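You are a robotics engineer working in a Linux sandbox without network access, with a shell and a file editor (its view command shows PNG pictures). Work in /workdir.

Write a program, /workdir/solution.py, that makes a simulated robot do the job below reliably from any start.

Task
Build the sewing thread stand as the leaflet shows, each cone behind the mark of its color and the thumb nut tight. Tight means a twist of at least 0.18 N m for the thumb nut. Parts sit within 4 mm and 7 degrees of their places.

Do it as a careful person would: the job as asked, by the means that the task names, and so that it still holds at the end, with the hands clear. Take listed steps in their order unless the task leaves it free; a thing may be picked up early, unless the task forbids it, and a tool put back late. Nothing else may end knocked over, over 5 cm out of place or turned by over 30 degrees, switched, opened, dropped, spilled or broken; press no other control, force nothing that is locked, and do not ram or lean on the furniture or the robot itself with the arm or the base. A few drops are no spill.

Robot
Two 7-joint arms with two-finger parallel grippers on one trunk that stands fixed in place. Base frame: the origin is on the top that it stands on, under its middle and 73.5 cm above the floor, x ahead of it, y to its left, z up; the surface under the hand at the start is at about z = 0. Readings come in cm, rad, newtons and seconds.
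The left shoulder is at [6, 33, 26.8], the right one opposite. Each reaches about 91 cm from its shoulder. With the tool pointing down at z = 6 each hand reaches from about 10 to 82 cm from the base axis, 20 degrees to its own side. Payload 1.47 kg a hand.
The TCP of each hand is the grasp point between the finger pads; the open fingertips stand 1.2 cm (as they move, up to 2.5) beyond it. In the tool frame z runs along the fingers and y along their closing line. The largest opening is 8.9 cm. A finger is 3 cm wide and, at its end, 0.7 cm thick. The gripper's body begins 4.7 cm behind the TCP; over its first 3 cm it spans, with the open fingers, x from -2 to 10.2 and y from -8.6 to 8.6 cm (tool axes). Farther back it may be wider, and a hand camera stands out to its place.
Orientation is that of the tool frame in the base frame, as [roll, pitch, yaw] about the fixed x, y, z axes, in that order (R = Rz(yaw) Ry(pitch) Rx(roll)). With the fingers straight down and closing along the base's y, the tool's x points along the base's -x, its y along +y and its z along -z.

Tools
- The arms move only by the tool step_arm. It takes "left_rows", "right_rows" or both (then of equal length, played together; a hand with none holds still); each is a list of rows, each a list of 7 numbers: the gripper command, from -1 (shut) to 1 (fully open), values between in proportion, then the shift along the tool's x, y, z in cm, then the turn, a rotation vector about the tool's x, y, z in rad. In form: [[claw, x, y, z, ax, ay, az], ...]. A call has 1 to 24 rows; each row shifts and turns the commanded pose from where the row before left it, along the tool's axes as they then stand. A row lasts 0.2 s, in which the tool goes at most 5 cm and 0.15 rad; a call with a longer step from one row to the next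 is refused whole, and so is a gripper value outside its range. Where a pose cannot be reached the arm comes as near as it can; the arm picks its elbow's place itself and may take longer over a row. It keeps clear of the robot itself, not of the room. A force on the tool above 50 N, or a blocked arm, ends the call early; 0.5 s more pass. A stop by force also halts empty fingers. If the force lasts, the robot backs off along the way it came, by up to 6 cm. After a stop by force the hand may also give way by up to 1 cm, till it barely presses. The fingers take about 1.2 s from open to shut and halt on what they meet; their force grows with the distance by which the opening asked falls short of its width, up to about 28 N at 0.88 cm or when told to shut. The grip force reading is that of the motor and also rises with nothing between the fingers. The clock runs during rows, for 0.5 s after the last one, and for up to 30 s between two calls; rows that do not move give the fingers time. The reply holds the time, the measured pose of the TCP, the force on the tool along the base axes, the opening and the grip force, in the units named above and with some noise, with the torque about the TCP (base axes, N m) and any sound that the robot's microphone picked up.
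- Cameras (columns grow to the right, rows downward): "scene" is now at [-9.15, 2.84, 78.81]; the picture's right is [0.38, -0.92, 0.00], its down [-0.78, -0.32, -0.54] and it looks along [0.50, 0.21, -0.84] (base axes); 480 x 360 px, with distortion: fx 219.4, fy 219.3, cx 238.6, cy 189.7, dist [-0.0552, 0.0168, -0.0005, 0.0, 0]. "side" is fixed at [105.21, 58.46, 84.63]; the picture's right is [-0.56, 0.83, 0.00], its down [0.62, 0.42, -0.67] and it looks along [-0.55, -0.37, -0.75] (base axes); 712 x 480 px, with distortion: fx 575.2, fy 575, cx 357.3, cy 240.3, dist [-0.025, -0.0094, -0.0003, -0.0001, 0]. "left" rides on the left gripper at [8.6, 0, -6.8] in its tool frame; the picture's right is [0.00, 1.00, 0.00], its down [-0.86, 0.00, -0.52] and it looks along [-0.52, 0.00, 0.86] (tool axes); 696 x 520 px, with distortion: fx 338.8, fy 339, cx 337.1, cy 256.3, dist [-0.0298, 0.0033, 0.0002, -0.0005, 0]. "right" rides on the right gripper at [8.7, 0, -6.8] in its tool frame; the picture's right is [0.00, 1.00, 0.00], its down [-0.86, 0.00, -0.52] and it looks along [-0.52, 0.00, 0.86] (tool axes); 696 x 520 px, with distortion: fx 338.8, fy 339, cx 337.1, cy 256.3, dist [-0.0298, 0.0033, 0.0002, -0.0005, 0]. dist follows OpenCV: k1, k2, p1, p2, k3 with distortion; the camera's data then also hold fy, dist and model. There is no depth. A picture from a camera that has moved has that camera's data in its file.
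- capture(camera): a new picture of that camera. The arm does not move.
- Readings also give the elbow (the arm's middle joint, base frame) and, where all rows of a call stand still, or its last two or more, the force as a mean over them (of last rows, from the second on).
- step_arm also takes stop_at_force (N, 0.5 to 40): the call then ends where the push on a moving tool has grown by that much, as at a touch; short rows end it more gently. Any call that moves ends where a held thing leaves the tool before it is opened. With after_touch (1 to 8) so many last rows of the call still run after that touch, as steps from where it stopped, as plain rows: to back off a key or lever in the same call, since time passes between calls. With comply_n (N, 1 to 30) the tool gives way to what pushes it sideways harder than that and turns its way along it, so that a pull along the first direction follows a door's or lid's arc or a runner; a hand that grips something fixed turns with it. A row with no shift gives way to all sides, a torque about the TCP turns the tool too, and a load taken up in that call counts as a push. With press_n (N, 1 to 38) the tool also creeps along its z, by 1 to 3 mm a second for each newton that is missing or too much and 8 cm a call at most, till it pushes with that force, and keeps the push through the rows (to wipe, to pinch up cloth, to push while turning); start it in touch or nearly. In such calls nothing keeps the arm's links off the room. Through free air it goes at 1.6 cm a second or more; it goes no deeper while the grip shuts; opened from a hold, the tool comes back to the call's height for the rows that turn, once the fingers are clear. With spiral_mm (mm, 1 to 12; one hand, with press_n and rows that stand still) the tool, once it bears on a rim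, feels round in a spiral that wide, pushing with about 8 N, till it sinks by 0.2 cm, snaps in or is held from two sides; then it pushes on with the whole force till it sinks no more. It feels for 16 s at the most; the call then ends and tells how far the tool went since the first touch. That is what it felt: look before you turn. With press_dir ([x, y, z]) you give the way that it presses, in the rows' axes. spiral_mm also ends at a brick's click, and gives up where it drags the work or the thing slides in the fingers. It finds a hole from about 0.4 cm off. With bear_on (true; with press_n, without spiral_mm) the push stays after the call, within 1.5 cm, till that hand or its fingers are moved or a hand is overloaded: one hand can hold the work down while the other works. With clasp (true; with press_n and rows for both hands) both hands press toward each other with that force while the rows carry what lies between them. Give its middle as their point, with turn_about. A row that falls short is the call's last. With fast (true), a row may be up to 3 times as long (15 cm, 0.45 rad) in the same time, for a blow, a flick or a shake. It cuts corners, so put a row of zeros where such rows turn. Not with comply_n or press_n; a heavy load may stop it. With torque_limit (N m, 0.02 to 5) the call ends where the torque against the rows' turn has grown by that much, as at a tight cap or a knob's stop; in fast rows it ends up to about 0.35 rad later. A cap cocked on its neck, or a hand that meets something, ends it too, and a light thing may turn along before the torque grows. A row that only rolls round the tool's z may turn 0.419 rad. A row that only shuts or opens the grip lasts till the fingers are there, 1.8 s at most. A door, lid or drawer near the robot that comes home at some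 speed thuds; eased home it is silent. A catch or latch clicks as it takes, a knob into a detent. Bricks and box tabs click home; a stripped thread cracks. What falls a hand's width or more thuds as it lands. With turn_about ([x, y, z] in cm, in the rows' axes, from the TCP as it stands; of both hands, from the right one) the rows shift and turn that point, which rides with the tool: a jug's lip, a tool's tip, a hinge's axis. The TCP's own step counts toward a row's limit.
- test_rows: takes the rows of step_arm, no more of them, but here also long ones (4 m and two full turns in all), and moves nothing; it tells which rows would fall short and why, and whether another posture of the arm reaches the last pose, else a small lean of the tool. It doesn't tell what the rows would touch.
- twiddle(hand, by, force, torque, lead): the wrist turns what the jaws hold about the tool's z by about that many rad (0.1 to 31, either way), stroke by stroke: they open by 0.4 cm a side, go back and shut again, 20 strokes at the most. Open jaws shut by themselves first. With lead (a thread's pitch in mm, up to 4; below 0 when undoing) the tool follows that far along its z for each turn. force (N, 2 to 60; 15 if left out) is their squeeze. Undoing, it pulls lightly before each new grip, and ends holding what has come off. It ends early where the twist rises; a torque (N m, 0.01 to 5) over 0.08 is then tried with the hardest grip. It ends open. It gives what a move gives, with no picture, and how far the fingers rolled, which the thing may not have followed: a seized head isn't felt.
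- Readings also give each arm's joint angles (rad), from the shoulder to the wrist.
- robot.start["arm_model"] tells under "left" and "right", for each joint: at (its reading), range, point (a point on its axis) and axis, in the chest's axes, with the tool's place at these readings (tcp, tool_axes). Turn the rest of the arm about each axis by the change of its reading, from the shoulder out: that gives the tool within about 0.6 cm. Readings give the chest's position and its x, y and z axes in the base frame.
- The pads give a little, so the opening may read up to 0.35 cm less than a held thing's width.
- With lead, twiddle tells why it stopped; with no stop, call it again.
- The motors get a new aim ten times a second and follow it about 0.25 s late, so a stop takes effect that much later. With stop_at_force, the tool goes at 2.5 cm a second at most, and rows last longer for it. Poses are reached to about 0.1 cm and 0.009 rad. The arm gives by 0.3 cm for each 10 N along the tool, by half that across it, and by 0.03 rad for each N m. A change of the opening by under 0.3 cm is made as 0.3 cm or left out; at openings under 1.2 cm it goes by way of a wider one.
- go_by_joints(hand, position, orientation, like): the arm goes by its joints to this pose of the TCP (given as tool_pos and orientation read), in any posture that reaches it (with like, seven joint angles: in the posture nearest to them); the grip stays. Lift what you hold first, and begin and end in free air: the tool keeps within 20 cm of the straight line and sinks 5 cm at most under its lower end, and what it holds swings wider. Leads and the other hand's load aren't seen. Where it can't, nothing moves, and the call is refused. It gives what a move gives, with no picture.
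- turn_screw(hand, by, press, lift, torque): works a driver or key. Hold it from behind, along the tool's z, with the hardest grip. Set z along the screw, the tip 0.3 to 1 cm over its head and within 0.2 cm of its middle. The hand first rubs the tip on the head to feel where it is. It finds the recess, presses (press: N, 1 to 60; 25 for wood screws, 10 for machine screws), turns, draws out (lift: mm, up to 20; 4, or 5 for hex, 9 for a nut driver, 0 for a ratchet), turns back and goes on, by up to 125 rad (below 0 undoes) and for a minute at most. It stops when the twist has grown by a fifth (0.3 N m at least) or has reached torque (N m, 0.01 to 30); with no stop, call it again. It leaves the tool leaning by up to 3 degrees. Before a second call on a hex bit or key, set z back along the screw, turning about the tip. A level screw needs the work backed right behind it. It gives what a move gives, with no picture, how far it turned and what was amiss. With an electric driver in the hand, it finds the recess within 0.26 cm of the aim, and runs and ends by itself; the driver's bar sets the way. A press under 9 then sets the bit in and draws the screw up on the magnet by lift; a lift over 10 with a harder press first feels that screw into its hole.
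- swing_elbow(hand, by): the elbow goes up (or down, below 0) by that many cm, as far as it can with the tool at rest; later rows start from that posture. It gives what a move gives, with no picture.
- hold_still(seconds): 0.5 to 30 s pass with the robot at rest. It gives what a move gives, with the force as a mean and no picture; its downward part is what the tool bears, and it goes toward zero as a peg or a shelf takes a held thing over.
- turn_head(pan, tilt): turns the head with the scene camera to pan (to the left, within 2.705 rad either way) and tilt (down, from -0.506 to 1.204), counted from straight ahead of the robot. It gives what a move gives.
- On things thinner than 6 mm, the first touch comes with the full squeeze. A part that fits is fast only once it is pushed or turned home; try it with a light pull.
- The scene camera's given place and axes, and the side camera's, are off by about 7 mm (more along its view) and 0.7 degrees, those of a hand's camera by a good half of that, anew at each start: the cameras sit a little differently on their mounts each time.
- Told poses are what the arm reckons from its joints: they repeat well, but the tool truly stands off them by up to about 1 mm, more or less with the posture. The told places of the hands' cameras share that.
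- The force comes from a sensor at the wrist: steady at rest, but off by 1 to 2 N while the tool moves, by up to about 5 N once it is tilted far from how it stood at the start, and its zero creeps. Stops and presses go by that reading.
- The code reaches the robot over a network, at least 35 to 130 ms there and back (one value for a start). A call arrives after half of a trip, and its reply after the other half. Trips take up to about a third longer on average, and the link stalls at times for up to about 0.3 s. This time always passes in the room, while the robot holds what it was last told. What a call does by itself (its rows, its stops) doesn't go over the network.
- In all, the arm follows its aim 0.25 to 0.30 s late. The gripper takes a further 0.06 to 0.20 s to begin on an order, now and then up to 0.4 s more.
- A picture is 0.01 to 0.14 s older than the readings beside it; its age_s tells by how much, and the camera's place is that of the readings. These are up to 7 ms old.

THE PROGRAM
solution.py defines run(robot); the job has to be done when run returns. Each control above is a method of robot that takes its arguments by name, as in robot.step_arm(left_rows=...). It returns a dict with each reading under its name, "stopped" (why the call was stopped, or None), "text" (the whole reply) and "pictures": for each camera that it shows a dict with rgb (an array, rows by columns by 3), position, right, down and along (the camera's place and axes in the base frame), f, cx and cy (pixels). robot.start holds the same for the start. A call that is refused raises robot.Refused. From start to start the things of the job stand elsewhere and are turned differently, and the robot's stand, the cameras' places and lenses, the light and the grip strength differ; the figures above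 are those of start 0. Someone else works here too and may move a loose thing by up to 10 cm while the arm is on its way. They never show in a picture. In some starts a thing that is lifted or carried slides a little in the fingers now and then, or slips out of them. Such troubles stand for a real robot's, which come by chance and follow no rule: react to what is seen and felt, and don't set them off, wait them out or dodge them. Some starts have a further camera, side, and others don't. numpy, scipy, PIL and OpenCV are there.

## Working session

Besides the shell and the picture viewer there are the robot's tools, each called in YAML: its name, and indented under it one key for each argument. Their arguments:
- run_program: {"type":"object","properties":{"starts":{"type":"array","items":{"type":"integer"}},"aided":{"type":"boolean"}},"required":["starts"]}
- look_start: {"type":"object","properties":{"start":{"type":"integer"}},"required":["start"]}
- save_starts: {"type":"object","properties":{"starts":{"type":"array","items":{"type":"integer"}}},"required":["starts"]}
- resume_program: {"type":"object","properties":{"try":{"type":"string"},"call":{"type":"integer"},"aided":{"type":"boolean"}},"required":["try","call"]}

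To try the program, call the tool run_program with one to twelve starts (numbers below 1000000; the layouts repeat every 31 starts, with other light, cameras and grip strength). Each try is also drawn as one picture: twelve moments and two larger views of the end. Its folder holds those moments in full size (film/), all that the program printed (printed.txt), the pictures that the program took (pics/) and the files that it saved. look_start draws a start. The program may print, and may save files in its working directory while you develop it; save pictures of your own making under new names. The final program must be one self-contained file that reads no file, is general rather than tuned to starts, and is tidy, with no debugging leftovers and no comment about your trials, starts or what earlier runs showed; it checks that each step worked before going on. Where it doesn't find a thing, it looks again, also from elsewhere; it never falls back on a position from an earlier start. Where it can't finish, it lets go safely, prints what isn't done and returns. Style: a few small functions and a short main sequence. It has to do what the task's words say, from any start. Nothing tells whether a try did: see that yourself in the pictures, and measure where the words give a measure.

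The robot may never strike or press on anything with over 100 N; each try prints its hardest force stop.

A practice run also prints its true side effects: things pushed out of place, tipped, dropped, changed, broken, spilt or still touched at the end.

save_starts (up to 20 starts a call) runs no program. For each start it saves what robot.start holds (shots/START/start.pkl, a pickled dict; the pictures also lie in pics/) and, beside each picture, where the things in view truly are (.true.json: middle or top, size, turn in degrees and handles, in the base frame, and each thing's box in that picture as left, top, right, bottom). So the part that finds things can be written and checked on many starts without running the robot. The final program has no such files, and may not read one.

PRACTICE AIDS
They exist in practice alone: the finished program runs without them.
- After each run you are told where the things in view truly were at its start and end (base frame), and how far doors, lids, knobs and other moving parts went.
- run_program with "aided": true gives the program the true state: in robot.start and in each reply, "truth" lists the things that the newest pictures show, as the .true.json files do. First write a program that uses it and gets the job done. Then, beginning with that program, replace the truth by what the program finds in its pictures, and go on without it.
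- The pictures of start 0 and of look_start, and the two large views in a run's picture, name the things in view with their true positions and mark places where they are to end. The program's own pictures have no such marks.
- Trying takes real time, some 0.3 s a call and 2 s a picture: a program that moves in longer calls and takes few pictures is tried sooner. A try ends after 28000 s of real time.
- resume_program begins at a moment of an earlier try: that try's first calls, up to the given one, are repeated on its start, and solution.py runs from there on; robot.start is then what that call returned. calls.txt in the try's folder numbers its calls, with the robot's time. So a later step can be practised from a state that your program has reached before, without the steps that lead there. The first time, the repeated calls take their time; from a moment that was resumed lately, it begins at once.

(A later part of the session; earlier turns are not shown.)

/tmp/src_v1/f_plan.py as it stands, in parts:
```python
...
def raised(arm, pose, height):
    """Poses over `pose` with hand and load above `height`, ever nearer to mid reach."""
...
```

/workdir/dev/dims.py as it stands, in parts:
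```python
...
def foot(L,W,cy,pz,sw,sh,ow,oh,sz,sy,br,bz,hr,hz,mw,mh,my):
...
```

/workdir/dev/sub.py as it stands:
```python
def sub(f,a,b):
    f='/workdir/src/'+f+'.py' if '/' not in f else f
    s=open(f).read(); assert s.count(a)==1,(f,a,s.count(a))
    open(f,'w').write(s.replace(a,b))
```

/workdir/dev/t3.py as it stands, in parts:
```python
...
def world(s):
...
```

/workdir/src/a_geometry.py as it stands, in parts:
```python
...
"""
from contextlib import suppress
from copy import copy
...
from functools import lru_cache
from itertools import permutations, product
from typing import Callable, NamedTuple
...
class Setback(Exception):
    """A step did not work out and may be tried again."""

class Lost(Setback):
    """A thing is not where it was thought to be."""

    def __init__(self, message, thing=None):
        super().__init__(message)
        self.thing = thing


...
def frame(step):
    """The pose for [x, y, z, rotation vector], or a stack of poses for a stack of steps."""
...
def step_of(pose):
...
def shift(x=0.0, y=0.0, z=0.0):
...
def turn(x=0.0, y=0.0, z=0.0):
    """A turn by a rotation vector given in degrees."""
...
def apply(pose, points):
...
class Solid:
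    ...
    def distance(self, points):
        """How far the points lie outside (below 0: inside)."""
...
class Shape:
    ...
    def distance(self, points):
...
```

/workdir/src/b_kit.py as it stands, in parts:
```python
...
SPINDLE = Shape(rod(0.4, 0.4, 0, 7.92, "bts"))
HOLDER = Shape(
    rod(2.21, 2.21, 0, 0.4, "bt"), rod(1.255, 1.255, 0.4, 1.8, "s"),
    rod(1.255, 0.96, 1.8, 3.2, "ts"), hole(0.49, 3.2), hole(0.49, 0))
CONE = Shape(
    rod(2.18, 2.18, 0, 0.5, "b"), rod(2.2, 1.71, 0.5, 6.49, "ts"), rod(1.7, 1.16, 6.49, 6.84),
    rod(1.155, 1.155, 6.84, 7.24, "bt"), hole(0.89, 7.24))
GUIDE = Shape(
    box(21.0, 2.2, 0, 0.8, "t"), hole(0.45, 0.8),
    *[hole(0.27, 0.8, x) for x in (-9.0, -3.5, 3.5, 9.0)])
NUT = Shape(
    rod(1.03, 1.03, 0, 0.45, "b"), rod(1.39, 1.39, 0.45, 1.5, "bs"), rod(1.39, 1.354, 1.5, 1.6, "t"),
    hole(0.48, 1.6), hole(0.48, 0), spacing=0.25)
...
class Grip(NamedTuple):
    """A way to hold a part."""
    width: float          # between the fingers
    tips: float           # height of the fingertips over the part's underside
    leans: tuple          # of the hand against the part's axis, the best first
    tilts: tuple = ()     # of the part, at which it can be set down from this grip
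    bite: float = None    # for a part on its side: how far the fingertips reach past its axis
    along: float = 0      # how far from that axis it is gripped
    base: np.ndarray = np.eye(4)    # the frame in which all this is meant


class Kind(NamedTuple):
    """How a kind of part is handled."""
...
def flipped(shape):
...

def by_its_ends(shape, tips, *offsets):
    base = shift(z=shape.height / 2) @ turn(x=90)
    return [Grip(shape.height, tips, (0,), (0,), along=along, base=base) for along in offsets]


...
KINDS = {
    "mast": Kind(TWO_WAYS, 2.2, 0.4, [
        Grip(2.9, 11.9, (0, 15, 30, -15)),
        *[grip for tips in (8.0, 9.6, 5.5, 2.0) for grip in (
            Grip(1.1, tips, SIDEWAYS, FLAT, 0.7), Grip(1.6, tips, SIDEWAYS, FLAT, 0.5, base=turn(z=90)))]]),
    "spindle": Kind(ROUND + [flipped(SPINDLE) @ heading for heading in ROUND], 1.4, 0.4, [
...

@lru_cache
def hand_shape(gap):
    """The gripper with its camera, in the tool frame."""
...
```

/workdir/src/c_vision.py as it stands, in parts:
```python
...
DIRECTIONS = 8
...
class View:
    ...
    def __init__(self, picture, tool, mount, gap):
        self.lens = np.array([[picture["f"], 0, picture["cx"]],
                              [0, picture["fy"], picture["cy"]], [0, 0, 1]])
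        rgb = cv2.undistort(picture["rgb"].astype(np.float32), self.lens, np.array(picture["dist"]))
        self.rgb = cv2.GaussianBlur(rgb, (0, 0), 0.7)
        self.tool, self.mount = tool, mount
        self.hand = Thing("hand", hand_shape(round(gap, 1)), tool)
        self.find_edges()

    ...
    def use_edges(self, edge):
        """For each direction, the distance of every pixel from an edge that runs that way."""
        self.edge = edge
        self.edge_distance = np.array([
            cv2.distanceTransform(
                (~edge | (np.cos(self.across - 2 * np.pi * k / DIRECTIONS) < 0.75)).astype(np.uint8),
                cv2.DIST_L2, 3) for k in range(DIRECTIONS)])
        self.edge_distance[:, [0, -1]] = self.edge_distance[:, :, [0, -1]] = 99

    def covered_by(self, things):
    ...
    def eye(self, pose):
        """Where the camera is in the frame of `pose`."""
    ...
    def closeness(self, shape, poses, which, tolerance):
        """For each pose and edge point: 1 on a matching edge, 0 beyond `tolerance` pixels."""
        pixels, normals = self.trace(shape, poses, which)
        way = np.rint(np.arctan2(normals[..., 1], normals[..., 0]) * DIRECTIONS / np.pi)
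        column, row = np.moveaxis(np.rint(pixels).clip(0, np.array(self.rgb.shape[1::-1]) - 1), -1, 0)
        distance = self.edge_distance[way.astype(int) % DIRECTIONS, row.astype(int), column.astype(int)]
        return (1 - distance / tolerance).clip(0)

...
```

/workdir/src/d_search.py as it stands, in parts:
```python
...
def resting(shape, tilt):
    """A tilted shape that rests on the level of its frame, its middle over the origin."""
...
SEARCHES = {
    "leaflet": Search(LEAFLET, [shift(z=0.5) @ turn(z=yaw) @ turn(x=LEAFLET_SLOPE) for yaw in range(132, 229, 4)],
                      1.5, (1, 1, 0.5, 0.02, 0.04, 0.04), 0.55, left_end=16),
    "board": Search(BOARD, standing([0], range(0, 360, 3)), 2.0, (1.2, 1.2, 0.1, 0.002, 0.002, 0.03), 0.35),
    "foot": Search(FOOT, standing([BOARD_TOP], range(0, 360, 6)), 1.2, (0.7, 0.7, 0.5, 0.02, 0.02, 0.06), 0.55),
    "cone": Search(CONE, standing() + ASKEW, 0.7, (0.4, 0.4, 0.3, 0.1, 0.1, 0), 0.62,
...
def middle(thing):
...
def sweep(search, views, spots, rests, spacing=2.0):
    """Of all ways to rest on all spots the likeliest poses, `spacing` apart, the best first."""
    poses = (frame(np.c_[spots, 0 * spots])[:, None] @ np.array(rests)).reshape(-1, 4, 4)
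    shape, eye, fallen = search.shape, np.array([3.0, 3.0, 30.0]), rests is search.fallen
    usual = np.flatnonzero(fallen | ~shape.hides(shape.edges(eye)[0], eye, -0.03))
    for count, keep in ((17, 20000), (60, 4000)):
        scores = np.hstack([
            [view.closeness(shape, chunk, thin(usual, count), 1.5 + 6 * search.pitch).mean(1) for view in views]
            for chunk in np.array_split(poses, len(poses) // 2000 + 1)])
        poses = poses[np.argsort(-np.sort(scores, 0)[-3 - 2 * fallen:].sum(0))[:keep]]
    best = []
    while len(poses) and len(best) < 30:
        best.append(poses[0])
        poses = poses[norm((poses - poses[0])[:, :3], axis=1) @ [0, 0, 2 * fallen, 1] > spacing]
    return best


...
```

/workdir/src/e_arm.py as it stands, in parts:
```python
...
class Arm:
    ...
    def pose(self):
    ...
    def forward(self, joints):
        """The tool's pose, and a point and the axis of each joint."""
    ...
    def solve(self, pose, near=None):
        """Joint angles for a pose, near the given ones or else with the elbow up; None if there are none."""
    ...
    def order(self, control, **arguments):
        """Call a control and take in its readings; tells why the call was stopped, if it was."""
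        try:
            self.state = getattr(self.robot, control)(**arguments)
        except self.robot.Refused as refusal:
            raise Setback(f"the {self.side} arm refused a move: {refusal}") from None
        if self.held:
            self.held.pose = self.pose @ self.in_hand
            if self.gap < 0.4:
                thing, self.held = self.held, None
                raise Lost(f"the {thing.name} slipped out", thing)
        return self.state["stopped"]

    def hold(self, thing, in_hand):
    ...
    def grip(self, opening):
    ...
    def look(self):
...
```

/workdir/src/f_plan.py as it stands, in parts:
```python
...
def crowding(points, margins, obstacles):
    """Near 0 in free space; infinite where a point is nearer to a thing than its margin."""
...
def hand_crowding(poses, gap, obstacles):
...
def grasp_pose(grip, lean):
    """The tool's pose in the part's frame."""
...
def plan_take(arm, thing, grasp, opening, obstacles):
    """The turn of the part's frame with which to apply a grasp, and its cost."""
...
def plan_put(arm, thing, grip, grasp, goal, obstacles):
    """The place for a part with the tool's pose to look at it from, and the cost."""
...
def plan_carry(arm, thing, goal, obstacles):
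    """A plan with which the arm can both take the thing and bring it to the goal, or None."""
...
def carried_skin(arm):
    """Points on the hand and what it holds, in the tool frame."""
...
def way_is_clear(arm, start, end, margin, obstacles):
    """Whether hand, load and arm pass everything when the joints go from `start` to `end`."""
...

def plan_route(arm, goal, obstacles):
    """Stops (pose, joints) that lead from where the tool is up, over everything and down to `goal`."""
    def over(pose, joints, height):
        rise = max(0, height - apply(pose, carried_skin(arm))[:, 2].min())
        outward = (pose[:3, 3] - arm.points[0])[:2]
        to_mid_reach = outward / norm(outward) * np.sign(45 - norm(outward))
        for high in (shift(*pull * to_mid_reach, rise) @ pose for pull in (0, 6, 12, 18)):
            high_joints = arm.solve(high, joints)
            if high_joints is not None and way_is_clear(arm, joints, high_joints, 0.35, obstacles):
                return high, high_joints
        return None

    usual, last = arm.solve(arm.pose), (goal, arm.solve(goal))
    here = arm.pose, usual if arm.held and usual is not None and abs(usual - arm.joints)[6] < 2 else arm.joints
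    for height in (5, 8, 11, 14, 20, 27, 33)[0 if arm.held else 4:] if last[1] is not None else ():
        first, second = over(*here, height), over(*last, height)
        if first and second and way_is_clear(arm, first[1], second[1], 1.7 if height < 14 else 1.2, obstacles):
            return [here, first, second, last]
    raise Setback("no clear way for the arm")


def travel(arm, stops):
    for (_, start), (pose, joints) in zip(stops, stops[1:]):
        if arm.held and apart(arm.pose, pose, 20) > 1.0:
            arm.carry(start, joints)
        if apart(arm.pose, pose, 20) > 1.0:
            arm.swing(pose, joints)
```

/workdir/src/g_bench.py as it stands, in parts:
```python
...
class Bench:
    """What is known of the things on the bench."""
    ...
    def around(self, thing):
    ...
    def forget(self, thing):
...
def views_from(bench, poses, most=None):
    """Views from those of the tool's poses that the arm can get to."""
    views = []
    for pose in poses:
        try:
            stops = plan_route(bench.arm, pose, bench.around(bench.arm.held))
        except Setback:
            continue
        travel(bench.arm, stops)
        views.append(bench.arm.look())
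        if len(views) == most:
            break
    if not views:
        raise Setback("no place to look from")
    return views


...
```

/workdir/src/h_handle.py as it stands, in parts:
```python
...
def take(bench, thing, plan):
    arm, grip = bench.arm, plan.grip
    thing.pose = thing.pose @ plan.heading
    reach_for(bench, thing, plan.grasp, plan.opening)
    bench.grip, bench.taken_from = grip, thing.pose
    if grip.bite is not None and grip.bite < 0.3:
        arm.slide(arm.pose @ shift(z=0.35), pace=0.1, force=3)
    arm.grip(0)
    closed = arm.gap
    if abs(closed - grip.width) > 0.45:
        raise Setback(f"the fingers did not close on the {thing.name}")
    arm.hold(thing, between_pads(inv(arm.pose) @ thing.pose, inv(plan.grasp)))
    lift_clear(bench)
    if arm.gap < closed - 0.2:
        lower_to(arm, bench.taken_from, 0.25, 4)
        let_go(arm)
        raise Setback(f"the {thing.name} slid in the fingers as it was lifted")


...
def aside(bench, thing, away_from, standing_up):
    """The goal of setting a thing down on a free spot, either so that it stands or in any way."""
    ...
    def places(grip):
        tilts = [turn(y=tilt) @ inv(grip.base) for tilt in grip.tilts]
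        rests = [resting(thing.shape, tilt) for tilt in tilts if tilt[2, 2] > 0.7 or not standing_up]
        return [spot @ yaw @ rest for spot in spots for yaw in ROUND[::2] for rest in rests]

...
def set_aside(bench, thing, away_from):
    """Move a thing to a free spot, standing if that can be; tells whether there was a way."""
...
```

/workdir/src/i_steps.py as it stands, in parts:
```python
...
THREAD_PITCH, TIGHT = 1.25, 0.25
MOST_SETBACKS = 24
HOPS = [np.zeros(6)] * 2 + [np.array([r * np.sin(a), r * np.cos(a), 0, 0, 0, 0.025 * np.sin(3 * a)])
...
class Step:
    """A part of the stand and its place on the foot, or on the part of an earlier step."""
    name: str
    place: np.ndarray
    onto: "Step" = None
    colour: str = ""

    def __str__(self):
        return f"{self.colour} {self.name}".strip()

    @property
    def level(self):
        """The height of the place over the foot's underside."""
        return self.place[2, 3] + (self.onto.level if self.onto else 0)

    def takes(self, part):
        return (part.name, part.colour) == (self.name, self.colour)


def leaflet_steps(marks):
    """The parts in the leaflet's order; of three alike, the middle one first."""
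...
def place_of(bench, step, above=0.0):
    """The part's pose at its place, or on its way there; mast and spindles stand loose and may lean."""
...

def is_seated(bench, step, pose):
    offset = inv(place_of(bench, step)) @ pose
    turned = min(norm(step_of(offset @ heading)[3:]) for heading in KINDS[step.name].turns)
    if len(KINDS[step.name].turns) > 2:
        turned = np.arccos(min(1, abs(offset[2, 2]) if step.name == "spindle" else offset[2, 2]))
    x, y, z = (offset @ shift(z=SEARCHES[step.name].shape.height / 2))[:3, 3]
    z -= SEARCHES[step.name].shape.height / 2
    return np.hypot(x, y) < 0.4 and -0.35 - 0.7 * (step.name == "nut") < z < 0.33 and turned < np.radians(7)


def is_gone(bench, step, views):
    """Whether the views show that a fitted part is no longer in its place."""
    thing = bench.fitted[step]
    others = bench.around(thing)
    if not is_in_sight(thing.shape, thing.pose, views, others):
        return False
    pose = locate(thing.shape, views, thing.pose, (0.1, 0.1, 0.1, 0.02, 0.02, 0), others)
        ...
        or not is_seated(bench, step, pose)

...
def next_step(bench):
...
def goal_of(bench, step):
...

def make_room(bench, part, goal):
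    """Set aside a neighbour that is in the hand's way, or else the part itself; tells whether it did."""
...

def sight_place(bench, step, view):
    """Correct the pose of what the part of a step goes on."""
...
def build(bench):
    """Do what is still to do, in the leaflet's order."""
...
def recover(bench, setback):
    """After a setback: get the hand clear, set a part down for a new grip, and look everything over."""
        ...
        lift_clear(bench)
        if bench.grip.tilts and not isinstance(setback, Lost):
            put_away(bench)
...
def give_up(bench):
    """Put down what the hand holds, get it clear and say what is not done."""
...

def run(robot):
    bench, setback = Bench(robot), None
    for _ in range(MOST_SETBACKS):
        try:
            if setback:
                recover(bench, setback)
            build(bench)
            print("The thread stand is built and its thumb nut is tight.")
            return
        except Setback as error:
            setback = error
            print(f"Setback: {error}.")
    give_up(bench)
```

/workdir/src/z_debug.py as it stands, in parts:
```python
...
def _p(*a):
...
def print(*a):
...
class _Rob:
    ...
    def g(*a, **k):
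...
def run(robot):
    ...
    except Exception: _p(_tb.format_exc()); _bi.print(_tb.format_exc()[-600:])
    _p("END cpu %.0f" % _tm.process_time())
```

```bash
cd /workdir && export OMP_NUM_THREADS=1 && python - <<'E'
exec(open('/workdir/dev/sub.py').read())
sub('c_vision','''        """For each direction, the distance of every pixel from an edge that runs that way."""
        self.edge = edge
        self.edge_distance = np.array([
            cv2.distanceTransform(
                (~edge | (np.cos(self.across - 2 * np.pi * k / DIRECTIONS) < 0.75)).astype(np.uint8),
                cv2.DIST_L2, 3) for k in range(DIRECTIONS)])
        self.edge_distance[:, [0, -1]] = self.edge_distance[:, :, [0, -1]] = 99
''','''        """For each direction, the distance from an edge that runs that way, in tenths of a pixel."""
        blanks = (~edge | (np.cos(self.across - 2 * np.pi * k / DIRECTIONS) < 0.75) for k in range(DIRECTIONS))
        self.edge, self.edge_distance = edge, np.array([
            cv2.convertScaleAbs(cv2.distanceTransform(blank.astype(np.uint8), cv2.DIST_L2, 3), alpha=10)
            for blank in blanks])
        self.edge_distance[:, [0, -1]] = self.edge_distance[:, :, [0, -1]] = 255
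''')
sub('c_vision','(1 - distance / tolerance)','(1 - distance / (10 * tolerance))')
sub('c_vision','''        self.rgb = cv2.GaussianBlur(rgb, (0, 0), 0.7)
''','''        self.rgb = cv2.GaussianBlur(rgb, (0, 0), 0.7)
''')
sub('a_geometry','''class Lost(Setback):''','''class NoWay(Setback):
    """The arm cannot get to a pose, and has not set out for it."""


class Lost(Setback):''')
sub('e_arm','raise Setback(f"the {self.side} arm refused','raise NoWay(f"the {self.side} arm refused')
sub('f_plan','raise Setback("no clear way','raise NoWay("no clear way')
sub('g_bench','''        try:
            stops = plan_route(bench.arm, pose, bench.around(bench.arm.held))
        except Setback:
            continue
        travel(bench.arm, stops)
        views.append(bench.arm.look())
''','''        with suppress(NoWay):
            travel(bench.arm, plan_route(bench.arm, pose, bench.around(bench.arm.held)))
            views.append(bench.arm.look())
''')
sub('i_steps','''            setback = error
''','''            setback = error.with_traceback(None)
''')
sub('d_search','''    poses = (frame(np.c_[spots, 0 * spots])[:, None] @ np.array(rests)).reshape(-1, 4, 4)
''','''    poses = (np.float32(frame(np.c_[spots, 0 * spots]))[:, None] @ np.float32(rests)).reshape(-1, 4, 4)
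''')
sub('d_search','''        best.append(poses[0])
''','''        best.append(poses[0].astype(float))
''')
sub('z_debug','''_p("END cpu %.0f" % _tm.process_time())''','''import resource; _p("END cpu %.0f" % _tm.process_time(), "mem", resource.getrusage(0).ru_maxrss // 1024)''')
E
cat dev/t3.py; cat dev/t8.py | head -40
```

```text
exec(open('/workdir/dev/off.py').read())
from lay import things as truth
import types
def world(s):
    T=truth(s); st=pickle.load(open(f'shots/{s}/start.pkl','rb')); g=lambda n:[t for t in T if n in t['name']]
    b=[t for t in g('parts board')][0]; by=(b['yaw']+90)%180-90; B=shift(*b['centre'][:2])@turn(z=by)
    f=g('foot')[0]; fy={6:-104,8:177,11:-71,15:-96,28:-136,29:104}.get(s%31,by); F=shift(*f['centre'][:2],.9)@turn(z=fy)@shift(y=2.07)
    l=(g('leaflet') or [dict(centre=[51,-8.4],yaw=179)])[0]; L=shift(*l['centre'][:2])@turn(z=(l['yaw']+90)%180+90)@shift(y=-9.65,z=.3)@turn(x=LEAFLET_SLOPE)
    W=[Thing('table',TABLE,np.eye(4)),Thing('board',BOARD,B),Thing('foot',FOOT,F),Thing('leaflet',LEAFLET,L)]+[Thing('pillar',PILLAR,shift(x,y)) for x,y in((6,33),(6,-33),(0,0))]
    for n,k in (('mast','mast'),('spindle','spindle'),('holder','holder'),('mini','cone'),('guide','guide'),('nut','nut')):
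        for t in g(n):
            sh=SH[k]; R=turn(z=by)
            if t['tilt']>5:
                c=(inv(B)@[*t['centre'],1])[:2]; a=(0 if c[0]>0 else 180) if abs(c[0])-38>abs(c[1])-11.75 else (90 if c[1]>0 else -90); R=turn(z=by+a)@turn(y=t['tilt'])
            W.append(Thing(k,sh,shift(*t['centre'])@R@shift(z=-sh.height/2),t['name'].split()[0]))
    r=types.SimpleNamespace(start=st)
    return W,Arm(r,'left'),Arm(r,'right'),F
if __name__=='__main__':
  for s in eval(sys.argv[1]):
    W,A,Rr,F=world(s); t0=time.time(); o=''
    for k,places in (('mast',[shift(0,-6,1.4)]),('spindle',[shift(x,0,1.4) for x in(0,8.5,-8.5)]),('holder',[shift(x,0,2.8) for x in(0,8.5,-8.5)]),('cone',[shift(x,0,3.3) for x in(0,8.5,-8.5)]),('guide',[shift(0,-6,14.9)]),('nut',[shift(0,-6,16.4)])):
        P=[t for t in W if t.name==k]
        if k=='cone': P.sort(key=lambda t:['yellow','red','blue'].index(t.colour))
        if k=='spindle': P.sort(key=lambda t:-t.pose[0,3])
        o+=' '+k[0].upper()
        for t,p in zip(P,places):
            g=plan_carry(A,t,Goal(lambda _:[F@p@h for h in KINDS[k].turns if h[2,2]>0],KINDS[k].depth),W)
            if g is None: o+=' NONE(%.0f,%.0f)'%tuple(t.pose[:2,3])
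            else: o+=' %d'%round(np.degrees(np.arctan2(g.grasp[2,0],-g.grasp[2,2])))
            t.pose=F@p
    print(s,o,'%.0fs'%(time.time()-t0),flush=True)
# stage 1 of the hunt on logged drops: run first_view name
exec(open('/workdir/dev/off.py').read())
for run,n0,name in [('013_start20',30,'spindle'),('013_start0',40,'holder')]+[(a,int(b),c) for a,b,c in (x.split(':') for x in sys.argv[1:])]:
    B=[vload(run,n) for n in range(1,10)]; ref=vload(run,16); V=[vload(run,n) for n in range(n0,n0+9)]
    for b in B: b.mount=ref.mount; b.contrast[b.covered_by(ref.things[7:])]=0
    known=V[0].things; hand=vload(run,n0-1).tool[:3,3]; lost=min([t for t in known if t.name==name],key=lambda t:norm(middle(t)-hand)); known=[t for t in known if t is not lost]
    t0=time.time(); news=[v.unexplained(known[7:],B) for v in V]; s=SEARCHES[name]; t1=time.time()
    G=standing_poses(s,V,known)[:3]; t2=time.time(); G+=sweep(s,news,busy_spots(s,news),s.fallen)[:12]; t3=time.time()
    F=fit_fallen(name,V,news,G,known); print(run,name,len(s.fallen),'times',np.diff([t0,t1,t2,t3,time.time()]))
    for t,q in sorted(F,key=lambda f:-f[1])[:6]: print('  ',middle(t),'tilt %.0f q %.2f sup %.2f'%(tilt_between(t.pose,np.eye(4)),q,support(t.shape,t.pose,V,known)))
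    print('  true',{(tuple(x['centre']),x['tilt']) for v in V for x in v.truth if {'cone':'mini'}.get(name,name) in x['name']})
    best=pick(F,1,0); ims=[]
    for v in news:
        im=draw(v,best); im[v.edge]=(0,0,255); ims.append(im)
    cv2.imwrite('pics/h_%s.png'%run,np.vstack([np.hstack(ims[i:i+3]) for i in (0,3,6)]))
```

```bash
cd /workdir && export OMP_NUM_THREADS=1 && cat > dev/t9.py <<'E'
# Monte Carlo: fallen parts round the stand -> is there a plan?
import sys; ARG=sys.argv[1:]; exec(open('/workdir/dev/t3.py').read().split("if __name__")[0])
LIES={'cone':[(0,0),(95,0),(95,0),(95,0),(180,0)],'holder':[(0,0),(114,0),(114,0),(180,0)],'spindle':[(90,0)],'nut':[(0,0),(90,0),(180,0)],'guide':[(0,0),(0,90)],'mast':[(87,0),(87,90)]}
def scene(kind,seed):
    rng=np.random.default_rng(seed); s=int(rng.integers(31)); W,A,_,F=world(s)
    b=Bench.__new__(Bench); b.arm=A; g=lambda n:[t for t in W if t.name==n]
    b.fixed=g('table')+g('pillar'); b.leaflet,b.board,b.foot=g('leaflet')[0],g('board')[0],g('foot')[0]
    b.loose=[t for t in W if t.name in KINDS]; b.fitted={}; b.steps=leaflet_steps(('blue','yellow','red'))
    step=rng.choice([x for x in b.steps if x.name==kind])
    for x in b.steps:
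        t=[p for p in b.loose if x.takes(p)][0]
        if x is step: break
        t.pose=place_of(b,x); b.loose.remove(t); b.fitted[x]=t
    for _ in range(999):
        p=F@shift(rng.uniform(-17,17),rng.uniform(-14,8)); tilt,roll=LIES[kind][rng.integers(len(LIES[kind]))]
        on=lambda o:o.shape.solids[0].distance(apply(inv(o.pose),np.array([[*p[:2,3],o.pose[2,3]+.3]])))[0]<0
        z=2.3 if on(b.foot) else .9 if on(b.board) else 0
        t.pose=shift(*p[:2,3],z)@turn(z=rng.uniform(0,360))@resting(t.shape,turn(y=tilt)@(turn(x=roll) if kind=='guide' else turn(z=roll)))
        if np.isfinite(crowding(apply(shift(z=.12)@t.pose,t.shape.skin),.03,b.around(t))) and all(t.shape.distance(apply(inv(t.pose)@o.pose,o.shape.skin)).min()>-.05 for o in b.parts if o is not t): break
    return b,step,t,s,tilt
def movable(b,t,obs): return plan_carry(b.arm,t,aside(b,t,t,False),obs)
if __name__=='__main__':
  kind=ARG[0]; cnt={}
  for seed in range(int(ARG[1])):
    b,step,t,s,tilt=scene(kind,seed); t0=time.time()
    if plan_carry(b.arm,t,goal_of(b,step),b.things): r='direct'
    elif movable(b,t,b.things): r='aside'
    else:
        r='NONE'
        for label,names in (('cones',['cone']),('holders',['cone','holder']),('spindles',['cone','holder','spindle']),('mast',['mast','guide']),('all',list(KINDS))):
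            if movable(b,t,[o for o in b.things if o.name not in names]): r=label; break
        print(seed,'lay',s,step,'tilt',tilt,(inv(b.foot.pose)@[*middle(t),1])[:3].round(1),'axis',(inv(b.foot.pose)@t.pose)[:3,2].round(1),r,'%.0fs'%(time.time()-t0),flush=True)
    cnt[r]=cnt.get(r,0)+1
  print(kind,cnt)
E
(timeout 570 python dev/t9.py cone 40 > /tmp/c.txt 2>&1 &) ; (timeout 280 python dev/t9.py holder 40; timeout 280 python dev/t9.py spindle 40) 2>&1; sleep 5; cat /tmp/c.txt
```

```text
Traceback (most recent call last):
  File "/workdir/dev/t9.py", line 25, in <module>
    b,step,t,s,tilt=scene(kind,seed); t0=time.time()
                    ~~~~~^^^^^^^^^^^
  File "/workdir/dev/t9.py", line 11, in scene
    t=[p for p in b.loose if x.takes(p)][0]
      ~~~~~~~~~~~~~~~~~~~~~~~~~~~~~~~~~~^^^
IndexError: list index out of range
Traceback (most recent call last):
  File "/workdir/dev/t9.py", line 25, in <module>
    b,step,t,s,tilt=scene(kind,seed); t0=time.time()
                    ~~~~~^^^^^^^^^^^
  File "/workdir/dev/t9.py", line 11, in scene
    t=[p for p in b.loose if x.takes(p)][0]
      ~~~~~~~~~~~~~~~~~~~~~~~~~~~~~~~~~~^^^
IndexError: list index out of range
Traceback (most recent call last):
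  File "/workdir/dev/t9.py", line 25, in <module>
    b,step,t,s,tilt=scene(kind,seed); t0=time.time()
                    ~~~~~^^^^^^^^^^^
  File "/workdir/dev/t9.py", line 11, in scene
    t=[p for p in b.loose if x.takes(p)][0]
      ~~~~~~~~~~~~~~~~~~~~~~~~~~~~~~~~~~^^^
IndexError: list index out of range
```

```bash
cd /workdir && export OMP_NUM_THREADS=1 && sed -i "s/t\['name'\].split()\[0\]))/t['name'].split()[0] if k=='cone' else ''))/" dev/t3.py && (timeout 570 python dev/t9.py cone 40 > /tmp/c.txt 2>&1 &) ; (timeout 280 python dev/t9.py holder 40; timeout 280 python dev/t9.py spindle 40) 2>&1; sleep 5; cat /tmp/c.txt
```

```text
3 lay 25 holder tilt 114 [  8.  -11.5   0.6] axis [-0.9 -0.1 -0.4] mast 4s
5 lay 20 holder tilt 114 [10.5 -2.7  2.9] axis [ 0.9  0.3 -0.4] spindles 4s
6 lay 13 holder tilt 114 [-5.3 -5.9  2.9] axis [ 0.9 -0.1 -0.4] cones 2s
8 lay 22 holder tilt 180 [-3.7 -4.4  3. ] axis [-0.  0. -1.] spindles 3s
13 lay 27 holder tilt 114 [15.2 -0.5  1.5] axis [ 0.9  0.  -0.4] NONE 1s
16 lay 16 holder tilt 114 [ -2.4 -11.9   0.6] axis [-0.7 -0.6 -0.4] NONE 1s
17 lay 22 holder tilt 114 [-14.2   8.    1.5] axis [ 0.5 -0.8 -0.4] spindles 4s
18 lay 27 holder tilt 180 [ -0.8 -11.3   0.7] axis [-0. -0. -1.] mast 3s
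22 lay 23 holder tilt 114 [-10.2 -12.1   0.6] axis [-0.9  0.3 -0.4] NONE 1s
26 lay 26 holder tilt 180 [  1.8 -10.1   0.7] axis [-0.  0. -1.] mast 4s
27 lay 0 holder tilt 114 [ -6.3 -11.3   0.6] axis [ 0.8 -0.4 -0.4] mast 7s
28 lay 20 holder tilt 114 [ 10.8 -12.4   0.6] axis [ 0.9 -0.2 -0.4] NONE 1s
29 lay 28 holder tilt 114 [ 0.2 -2.6  2.9] axis [-0.9 -0.  -0.4] NONE 2s
30 lay 3 holder tilt 114 [ -2.4 -12.    0.6] axis [ 0.2 -0.9 -0.4] NONE 1s
31 lay 17 holder tilt 114 [16.3 -7.4  1.5] axis [ 0.9 -0.1 -0.4] NONE 1s
38 lay 7 holder tilt 114 [-15.7   4.4   1.5] axis [-0.9  0.  -0.4] cones 4s
39 lay 30 holder tilt 114 [  1.3 -11.    0.6] axis [-0.8 -0.4 -0.4] NONE 1s
holder {'aside': 18, 'mast': 4, 'spindles': 3, 'cones': 2, 'direct': 5, 'NONE': 8}
5 lay 20 spindle tilt 90 [-15.5 -12.9  -0.5] axis [ 1. -0.  0.] cones 2s
8 lay 22 spindle tilt 90 [ -4.3 -11.6  -0.5] axis [-1.   0.1  0. ] NONE 2s
32 lay 27 spindle tilt 90 [ 2.5 -5.7  1.8] axis [-0.4  0.9  0. ] mast 9s
33 lay 27 spindle tilt 90 [ 3.  -6.1  1.8] axis [ 0. -1.  0.] spindles 5s
38 lay 7 spindle tilt 90 [-0.1 -4.4  1.8] axis [-1.   0.1  0. ] cones 3s
spindle {'direct': 31, 'aside': 4, 'cones': 2, 'NONE': 1, 'mast': 1, 'spindles': 1}
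1 lay 14 blue cone tilt 180 [ 15.3 -10.8   2.7] axis [-0.  0. -1.] NONE 15s
2 lay 25 yellow cone tilt 180 [4.5 7.3 3.6] axis [-0.  0. -1.] NONE 17s
4 lay 22 red cone tilt 180 [0.4 7.5 3.6] axis [-0. -0. -1.] NONE 14s
6 lay 13 blue cone tilt 95 [-5.3 -5.9  3.3] axis [ 1.  -0.1 -0.1] mast 4s
10 lay 24 red cone tilt 180 [ 14.7 -10.8   2.7] axis [ 0.  0. -1.] NONE 15s
11 lay 4 yellow cone tilt 180 [15.2 -0.3  3.6] axis [-0. -0. -1.] NONE 18s
13 lay 27 red cone tilt 180 [14.   7.7  3.6] axis [ 0. -0. -1.] NONE 20s
17 lay 22 red cone tilt 95 [-3.9 -4.6  3.3] axis [-0.8 -0.6 -0.1] cones 4s
18 lay 27 blue cone tilt 180 [ -0.8 -11.3   2.7] axis [-0. -0. -1.] NONE 5s
19 lay 18 blue cone tilt 180 [14.5 -8.   3.6] axis [-0.  0. -1.] NONE 17s
21 lay 9 red cone tilt 180 [15.6  0.9  3.6] axis [-0. -0. -1.] NONE 17s
26 lay 26 blue cone tilt 180 [  1.8 -10.1   2.7] axis [-0.  0. -1.] NONE 4s
33 lay 27 blue cone tilt 95 [  5.1 -10.8   1. ] axis [ 0.9  0.5 -0.1] mast 5s
35 lay 3 blue cone tilt 180 [-17.   -4.    3.6] axis [ 0. -0. -1.] NONE 18s
36 lay 11 yellow cone tilt 180 [-3.5  5.7  3.6] axis [ 0. -0. -1.] NONE 13s
```

```bash
cd /workdir && export OMP_NUM_THREADS=1 && cat > /tmp/d.py <<'E'
import sys; sys.argv=['x','cone','1']
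exec(open('/workdir/dev/t9.py').read().replace("if __name__=='__main__':","if 0:").replace('.split("if __name__")','.split("if __n"+"ame__")'))
b,step,t,s,tilt=scene('cone',4); g=KINDS['cone'].grips[-1]; goal=aside(b,t,t,False)
for lean in (45,20,60,70):
    gr=grasp_pose(g,lean); print(lean,plan_take(b.arm,t,gr,6.2,b.around(t))[1],plan_put(b.arm,t,g,gr,goal,b.around(t))[1])
    for p in goal.places(g)[:2]: tool=p@gr; print('   ',tool[2,2].round(2),apply(tool,hand_shape(5.6).skin)[:,2].min().round(2),hand_crowding([tool],5.6,b.around(t)))
E
python /tmp/d.py
```

```text
45 0.13552654746230786 inf
    -0.71 0.12 inf
    0.71 -10.76 inf
20 0.10558634577813826 inf
    -0.34 -5.15 inf
    0.34 -6.52 inf
60 0.21783370873328944 0.08308956871439392
    -0.87 1.58 0.20853813372281066
    0.87 -12.9 inf
70 0.28750237518108984 0.08162935839487254
    -0.94 1.97 0.05950704323066894
    0.94 -13.73 inf
```

```bash
cd /workdir && export OMP_NUM_THREADS=1 && python - <<'E'
exec(open('/workdir/dev/sub.py').read())
s=open('src/b_kit.py').read()
a=s.index('def by_its_ends'); b=s.index('@lru_cache')
s=s[:a]+'''def by_its_faces(low, high, tips, *offsets):
    """Grips for a part on its side, on the faces at two heights of it."""
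    base = shift(z=(low + high) / 2) @ turn(x=90)
    return [Grip(high - low, tips, (0,), LEVEL, along=along, base=base) for along in offsets]


def tilted(*angles):
    return [turn(y=angle) for angle in angles]


ROUND, TWO_WAYS = [turn(z=angle) for angle in range(0, 360, 15)], [np.eye(4), turn(z=180)]
LEVEL, FLAT = tilted(0), tilted(90, -90)
SIDEWAYS = (80, 70, 90, 60, 105, -85, -105, 120, -65)
KINDS = {
    "mast": Kind(TWO_WAYS, 2.2, 0.4, [
        Grip(2.9, 11.9, (0, 15, 30, -15), LEVEL),
        *[grip for tips in (8.0, 9.6, 5.5, 2.0) for grip in (
            Grip(1.1, tips, SIDEWAYS, FLAT, 0.7), Grip(1.6, tips, SIDEWAYS, FLAT, 0.5, base=turn(z=90)))]]),
    "spindle": Kind(ROUND + [flipped(SPINDLE) @ heading for heading in ROUND], 1.4, 0.4, [
        Grip(0.8, 5.0, (15, 25, 5, 35, 45, -15), LEVEL),
        *[Grip(0.8, tips, SIDEWAYS, FLAT, 0.1) for tips in (4.0, 5.6, 2.6)],
        *by_its_faces(0, SPINDLE.height, -0.12, 0, 1.3, -1.3)]),
    "holder": Kind(ROUND, 6.6, 0.4, [
        Grip(2.45, 0.7, (25, 35, 15, 45, 55, 0, -15), LEVEL), Grip(2.45, 1.1, (25, 45, 0, -20), LEVEL),
        Grip(2.45, 0.7, (90, 100, -90), tilted(35, -35, 114, -114), 0.4),
        Grip(4.4, -0.4, (60, 80, 100, -60, -90, 120, -120), tilted(35, -35, 114, -114), 1.0),
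        Grip(4.4, 2.2, (20, 0, 40, -20), tilted(50, -50), base=flipped(HOLDER)),
        *by_its_faces(0, 0.4, 1.45, 0), *by_its_faces(0, HOLDER.height, -0.2, 0)]),
    "cone": Kind(ROUND, 6.1, 0.4, [
        Grip(3.8, 3.2, (20, 30, 10, 0, 40, -15, 50), LEVEL), Grip(3.7, 4.2, (20, 0, 40), LEVEL),
        *[Grip(width, tips, SIDEWAYS, LEVEL + FLAT, bite) for width, tips, bite in (
            (3.9, 2.8, 1.4), (3.7, 4.2, 0.7), (4.1, 0.8, 0.7))],
        *by_its_faces(0, CONE.height, -0.7, 0), Grip(4.2, 4.5, (60, -50), FLAT, base=flipped(CONE))]),
    "guide": Kind(TWO_WAYS + [flipped(GUIDE) @ heading for heading in TWO_WAYS], 2.0, 0.26, [
        Grip(2.2, -0.3, (10, 0, 20, -10), LEVEL, along=3.2),
        *[Grip(2.2, 0.25, (0, 8, -8), LEVEL, along=along) for along in (3.2, 5.5, -3.2, 8.5, -7.0)],
        *[grip._replace(tilts=[turn(x=40)]) for grip in by_its_faces(0, GUIDE.height, 0.1, 3.2, 7.0)]]),
    "nut": Kind(ROUND, 0.5, 0.26, [
        Grip(2.75, 0.4, (0, 10, -10, 20, -20, 30, 45), LEVEL),
        Grip(2.75, 0.1, (60, 75, -55, -75, 90), tilted(25, -25) + FLAT, 1.0),
        Grip(2.75, 0.3, (45, -45, 25), FLAT, base=flipped(NUT)), *by_its_faces(0, NUT.height, -0.3, 0)])}


'''+s[b:]
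s=s.replace("    tilts: tuple = ()     # of the part, at which it can be set down from this grip","    tilts: list           # of the part, at which it can be set down from this grip")
open('src/b_kit.py','w').write(s)
sub('h_handle','[turn(y=tilt) @ inv(grip.base) for tilt in grip.tilts]','[tilt @ inv(grip.base) for tilt in grip.tilts]')
sub('e_arm','self.gap < 0.4','self.gap < 0.2')
sub('i_steps','if bench.grip.tilts and not isinstance(setback, Lost):','if not isinstance(setback, Lost):')
E
sed -i 's/^  kind=ARG\[0\]; cnt={}/  kind=ARG[0]; cnt={}\n  if ARG[2:]: _c=crowding; crowding=lambda p,m,o:_c(p,np.multiply(m,.6),o)/' dev/t9.py
(timeout 570 sh -c 'python dev/t9.py cone 40; python dev/t9.py holder 40; python dev/t9.py spindle 40' > /tmp/c.txt 2>&1 &) ; timeout 570 sh -c 'python dev/t9.py cone 40 t; python dev/t9.py holder 40 t; python dev/t9.py spindle 40 t' 2>&1; sleep 5; echo normal; cat /tmp/c.txt
```

```text
18 lay 27 blue cone tilt 180 [ -0.8 -11.3   2.7] axis [-0. -0. -1.] mast 3s
26 lay 26 blue cone tilt 180 [  1.8 -10.1   2.7] axis [-0.  0. -1.] all 2s
cone {'direct': 20, 'aside': 18, 'mast': 1, 'all': 1}
3 lay 25 holder tilt 114 [  8.  -11.5   0.6] axis [-0.9 -0.1 -0.4] mast 4s
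16 lay 16 holder tilt 114 [ -2.4 -11.9   0.6] axis [-0.7 -0.6 -0.4] mast 4s
18 lay 27 holder tilt 180 [ -0.8 -11.3   0.7] axis [-0. -0. -1.] mast 4s
26 lay 26 holder tilt 180 [  1.8 -10.1   0.7] axis [-0.  0. -1.] mast 5s
29 lay 28 holder tilt 114 [ 0.2 -2.6  2.9] axis [-0.9 -0.  -0.4] spindles 4s
30 lay 3 holder tilt 114 [ -2.4 -12.    0.6] axis [ 0.2 -0.9 -0.4] mast 3s
39 lay 30 holder tilt 114 [  1.3 -11.    0.6] axis [-0.8 -0.4 -0.4] all 2s
holder {'aside': 28, 'mast': 5, 'direct': 5, 'spindles': 1, 'all': 1}
5 lay 20 spindle tilt 90 [-15.5 -12.9  -0.5] axis [ 1. -0.  0.] cones 5s
8 lay 22 spindle tilt 90 [ -4.3 -11.6  -0.5] axis [-1.   0.1  0. ] NONE 2s
32 lay 27 spindle tilt 90 [ 2.5 -5.7  1.8] axis [-0.4  0.9  0. ] mast 9s
38 lay 7 spindle tilt 90 [-0.1 -4.4  1.8] axis [-1.   0.1  0. ] cones 5s
spindle {'direct': 36, 'cones': 2, 'NONE': 1, 'mast': 1}
normal
18 lay 27 blue cone tilt 180 [ -0.8 -11.3   2.7] axis [-0. -0. -1.] all 2s
26 lay 26 blue cone tilt 180 [  1.8 -10.1   2.7] axis [-0.  0. -1.] all 2s
33 lay 27 blue cone tilt 95 [  5.1 -10.8   1. ] axis [ 0.9  0.5 -0.1] mast 6s
36 lay 11 yellow cone tilt 180 [-3.5  5.7  3.6] axis [ 0. -0. -1.] spindles 13s
cone {'direct': 17, 'aside': 19, 'all': 2, 'mast': 1, 'spindles': 1}
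3 lay 25 holder tilt 114 [  8.  -11.5   0.6] axis [-0.9 -0.1 -0.4] mast 4s
6 lay 13 holder tilt 114 [-5.3 -5.9  2.9] axis [ 0.9 -0.1 -0.4] cones 3s
8 lay 22 holder tilt 180 [-3.7 -4.4  3. ] axis [-0.  0. -1.] spindles 4s
16 lay 16 holder tilt 114 [ -2.4 -11.9   0.6] axis [-0.7 -0.6 -0.4] mast 6s
18 lay 27 holder tilt 180 [ -0.8 -11.3   0.7] axis [-0. -0. -1.] mast 4s
26 lay 26 holder tilt 180 [  1.8 -10.1   0.7] axis [-0.  0. -1.] mast 5s
29 lay 28 holder tilt 114 [ 0.2 -2.6  2.9] axis [-0.9 -0.  -0.4] spindles 3s
30 lay 3 holder tilt 114 [ -2.4 -12.    0.6] axis [ 0.2 -0.9 -0.4] mast 3s
39 lay 30 holder tilt 114 [  1.3 -11.    0.6] axis [-0.8 -0.4 -0.4] all 3s
holder {'aside': 26, 'mast': 5, 'cones': 1, 'direct': 5, 'spindles': 2, 'all': 1}
5 lay 20 spindle tilt 90 [-15.5 -12.9  -0.5] axis [ 1. -0.  0.] cones 2s
8 lay 22 spindle tilt 90 [ -4.3 -11.6  -0.5] axis [-1.   0.1  0. ] NONE 2s
```

```bash
cd /workdir && export OMP_NUM_THREADS=1 && python - <<'E'
exec(open('/workdir/dev/sub.py').read())
s=open('src/i_steps.py').read()
a=s.index('def is_seated'); b=s.index('def is_gone')
s=s[:a]+'''def is_seated(bench, step, pose):
    centre = shift(z=SEARCHES[step.name].shape.height / 2)
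    offsets = [step_of(inv(place_of(bench, step) @ centre) @ pose @ heading @ centre)
               for heading in KINDS[step.name].turns]
    offset = min(offsets, key=lambda offset: norm(offset[3:]))
    lowest = -1.05 if step.name == "nut" else -0.35
    return norm(offset[:2]) < 0.4 and lowest < offset[2] < 0.33 and norm(offset[3:5]) < 0.12 and abs(offset[5]) < 0.14


'''+s[b:]
a=s.index('def make_room'); b=s.index('def sight_place')
s=s[:a]+'''def stacks_near(bench, part):
    """The loose parts and the stacks of fitted ones round a part, the nearest first."""
    stacks = [[other] for other in bench.loose if other is not part]
    stacks += [[bench.fitted[step] for step in bench.steps if step.root is root and step in bench.fitted]
               for root in bench.fitted if root is root.root]
    gaps = [norm((middle(stack[0]) - middle(part))[:2]) for stack in stacks]
    return [stacks[k] for k in np.argsort(gaps) if gaps[k] < 15]


def make_room(bench, part, goal):
    """Set aside a part that cannot be put in as it lies, or what is in the way; tells whether it did."""
    def is_free_without(stack, target):
        return bool(plan_carry(bench.arm, part, target, [thing for thing in bench.things if thing not in stack]))

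    for stack in stacks_near(bench, part):
        if stack[0] in bench.loose and is_free_without(stack, goal) and set_aside(bench, stack[0], part):
            return True
    anywhere = aside(bench, part, part, standing_up=False)
    for _ in range(len(bench.steps) if is_free_without(bench.parts, anywhere) else 0):
        if set_aside(bench, part, part):
            return True
        stacks = sorted(stacks_near(bench, part), key=lambda stack: not is_free_without(stack, anywhere))
        if not any(set_aside(bench, stack[-1], part) for stack in stacks):
            break
    return False


'''+s[b:]
open('src/i_steps.py','w').write(s)
sub('i_steps','''    def takes(self, part):''','''    @property
    def root(self):
        return self.onto.root if self.onto else self

    def takes(self, part):''')
sub('h_handle','''    bench.grip, bench.taken_from = grip, thing.pose
''','''    bench.forget(thing)
    bench.loose.append(thing)
    bench.grip, bench.taken_from = grip, thing.pose
''')
s=open('src/f_plan.py').read()
a=s.index('def plan_route'); b=s.index('def travel')
s=s[:a]+'''def raised(arm, pose, joints, height, obstacles):
    """A stop over a pose at which hand and load are above `height`, or None."""
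    rise = max(0, height - apply(pose, carried_skin(arm))[:, 2].min())
    outward = (pose[:3, 3] - arm.points[0])[:2]
    to_mid_reach = outward / norm(outward) * np.sign(45 - norm(outward))
    for high in (shift(*pull * to_mid_reach, rise) @ pose for pull in (0, 6, 12, 18)):
        high_joints = arm.solve(high, joints)
        if high_joints is not None and way_is_clear(arm, joints, high_joints, 0.35, obstacles):
            return high, high_joints
    return None


def detours(arm, first, second):
    """Stops beside the way between two others, well within the table's edge."""
    side = np.cross((second[0] - first[0])[:3, 3], [0, 0, 1]) + 1e-9
    for offset, share in product((5, -5, 10, -10), (0.5, 0.75)):
        near = first[1] + share * (second[1] - first[1])
        pose = shift(*offset * side / norm(side)) @ arm.forward(near)[0]
        joints = arm.solve(pose, near)
        if joints is not None and pose[1, 3] < 26:
            yield [(pose, joints)]


def plan_route(arm, goal, obstacles):
    """Stops (pose, joints) from where the tool is to `goal`; a load stays low and goes round what it can."""
    usual, last = arm.solve(arm.pose), (goal, arm.solve(goal))
    here = arm.pose, usual if arm.held and usual is not None and abs(usual - arm.joints)[6] < 2 else arm.joints
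    for height in (5, 8, 11, 14, 20, 27, 33)[0 if arm.held else 4:] if last[1] is not None else ():
        first, second = raised(arm, *here, height, obstacles), raised(arm, *last, height, obstacles)
        for between in chain([[]], detours(arm, first, second) if height < 14 else []) if first and second else ():
            stops = [first, *between, second]
            if all(way_is_clear(arm, a[1], b[1], 1.7 if height < 14 else 1.2, obstacles)
                   for a, b in zip(stops, stops[1:])):
                return [here, *stops, last]
    raise NoWay("no clear way for the arm")


'''+s[b:]
open('src/f_plan.py','w').write(s)
sub('a_geometry','import permutations, product','import chain, permutations, product')
# patience
s=open('src/i_steps.py').read()
a=s.index('def run(robot)')
s=s[:a]+'''def run(robot):
    bench, setback, setbacks = Bench(robot), None, Counter()
    while max(setbacks.values(), default=0) < PATIENCE:
        try:
            if setback:
                recover(bench, setback)
            build(bench)
            print("The thread stand is built and its thumb nut is tight.")
            return
        except Setback as error:
            setback = error.with_traceback(None)
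            setbacks[next_step(bench)] += 1
            print(f"Setback: {error}.")
    give_up(bench)


'''
s=s.replace("MOST_SETBACKS = 24","PATIENCE = 10    # setbacks at one step")
open('src/i_steps.py','w').write(s)
sub('a_geometry','from contextlib','from collections import Counter\nfrom contextlib')
E
cat > dev/t10.py <<'E'
# loaded routes in nominal builds: height of the load's underside at the crossing, and detours
import sys; ARG=sys.argv[1:]; exec(open('/workdir/dev/t3.py').read().split("if __name__")[0])
for s in eval(ARG[0]):
    W,A,_,F=world(s); b=Bench.__new__(Bench); b.arm=A; g=lambda n:[t for t in W if t.name==n]
    b.fixed=g('table')+g('pillar'); b.leaflet,b.board,b.foot=g('leaflet')[0],g('board')[0],g('foot')[0]
    b.loose=[t for t in W if t.name in KINDS]; b.fitted={}; b.steps=leaflet_steps(('blue','yellow','red')); o=''; t0=time.time(); tr=0
    for x in b.steps:
        t=min([p for p in b.loose if x.takes(p)],key=lambda p:norm(middle(p)-place_of(b,x)[:3,3])); A.held=None
        p=plan_carry(A,t,goal_of(b,x),b.things)
        if p:
            t.pose=t.pose@p.heading; tool=shift(z=2.5+(x.name in('mast','spindle')))@t.pose@p.grasp
            A.state=dict(A.state); A.state['left_tool_pos']=tool[:3,3]; A.state['left_orientation']=Rotation.from_matrix(tool[:3,:3]).as_euler('xyz'); A.state['left_joint angles']=A.solve(tool); A.state['left_finger_gap']=p.grip.width
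            A.hold(t,inv(p.grasp)); (pl,hv),_=plan_put(A,t,p.grip,p.grasp,goal_of(b,x),b.around(t)); t1=time.time()
            try: R=plan_route(A,hv,b.around(t)); o+=' %s%d/%d%s'%(x.name[0],(R[1][0]@A.in_hand)[2,3]+.5,(R[-2][0]@A.in_hand)[2,3]+.5,'*'*(len(R)-4))
            except Setback: o+=' %sNOWAY'%x.name[0]
            tr=max(tr,time.time()-t1)
        else: o+=' NONE'
        t.pose=place_of(b,x); b.loose.remove(t); b.fitted[x]=t
    print(s,o,'%.0fs route max %.1f'%(time.time()-t0,tr),flush=True)
E
(python dev/t10.py 'range(0,31,2)' > /tmp/c.txt 2>&1 &) ; python dev/t10.py 'range(1,31,2)'; sleep 15; cat /tmp/c.txt
```

```text
1  m5/7 s5/6 s5/6 s5/6* h8/12* h5/12* h5/12 c8/12* c5/12 c8/12* g8/20* n5/20* 53s route max 2.9
3  m5/6 s5/6 s5/6 s5/6 h5/12* h8/12 h5/12 c8/12* c5/12* c14/14 g8/20* n5/20* 49s route max 2.2
5  m5/7 s5/6 s5/6 s5/6* h6/12* h5/12* h5/12 c5/12* c5/12* c8/12* g8/20* n5/20* 46s route max 4.4
7  m5/7 s5/6 s5/6 s5/6* h5/12* h5/12* h5/12 c5/12* c5/12 c8/12* g8/20* n5/20* 46s route max 4.2
9  m5/7 s5/6 s5/6 s5/6 h5/12 h20/20 h11/12* c8/12* c5/12* c8/12* g8/20* n5/20* 58s route max 6.3
11  m5/7 s5/6* s8/8 s5/6* h5/12 h12/12 h14/14 c5/12 c11/12* c5/12 g5/20 n5/20 60s route max 4.4
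13  m5/7 s5/6 s5/6 s5/6 h6/12* h5/12* h5/12 c8/12* c5/12 c11/12* g8/20* n5/20* 60s route max 3.6
15  m5/6 s5/6* s5/6* s5/6 h5/12 h5/12 h5/12* c5/12 c20/20 c5/12 g5/20 n5/20 60s route max 5.1
17  m5/7 s5/6 s5/6 s5/6* h8/12* h8/12* h5/12 c5/12* c5/12* c8/12* g8/20* n5/20* 57s route max 1.7
19  m5/7 s5/6 s5/6 s5/6* h5/12* h5/12* h6/12 c5/12* c5/12* c8/12* g8/20* n5/20* 65s route max 3.1
Still running in the background as job /tmp/bash_jobs.1000/0becc01e4666 (pid 29533).
```

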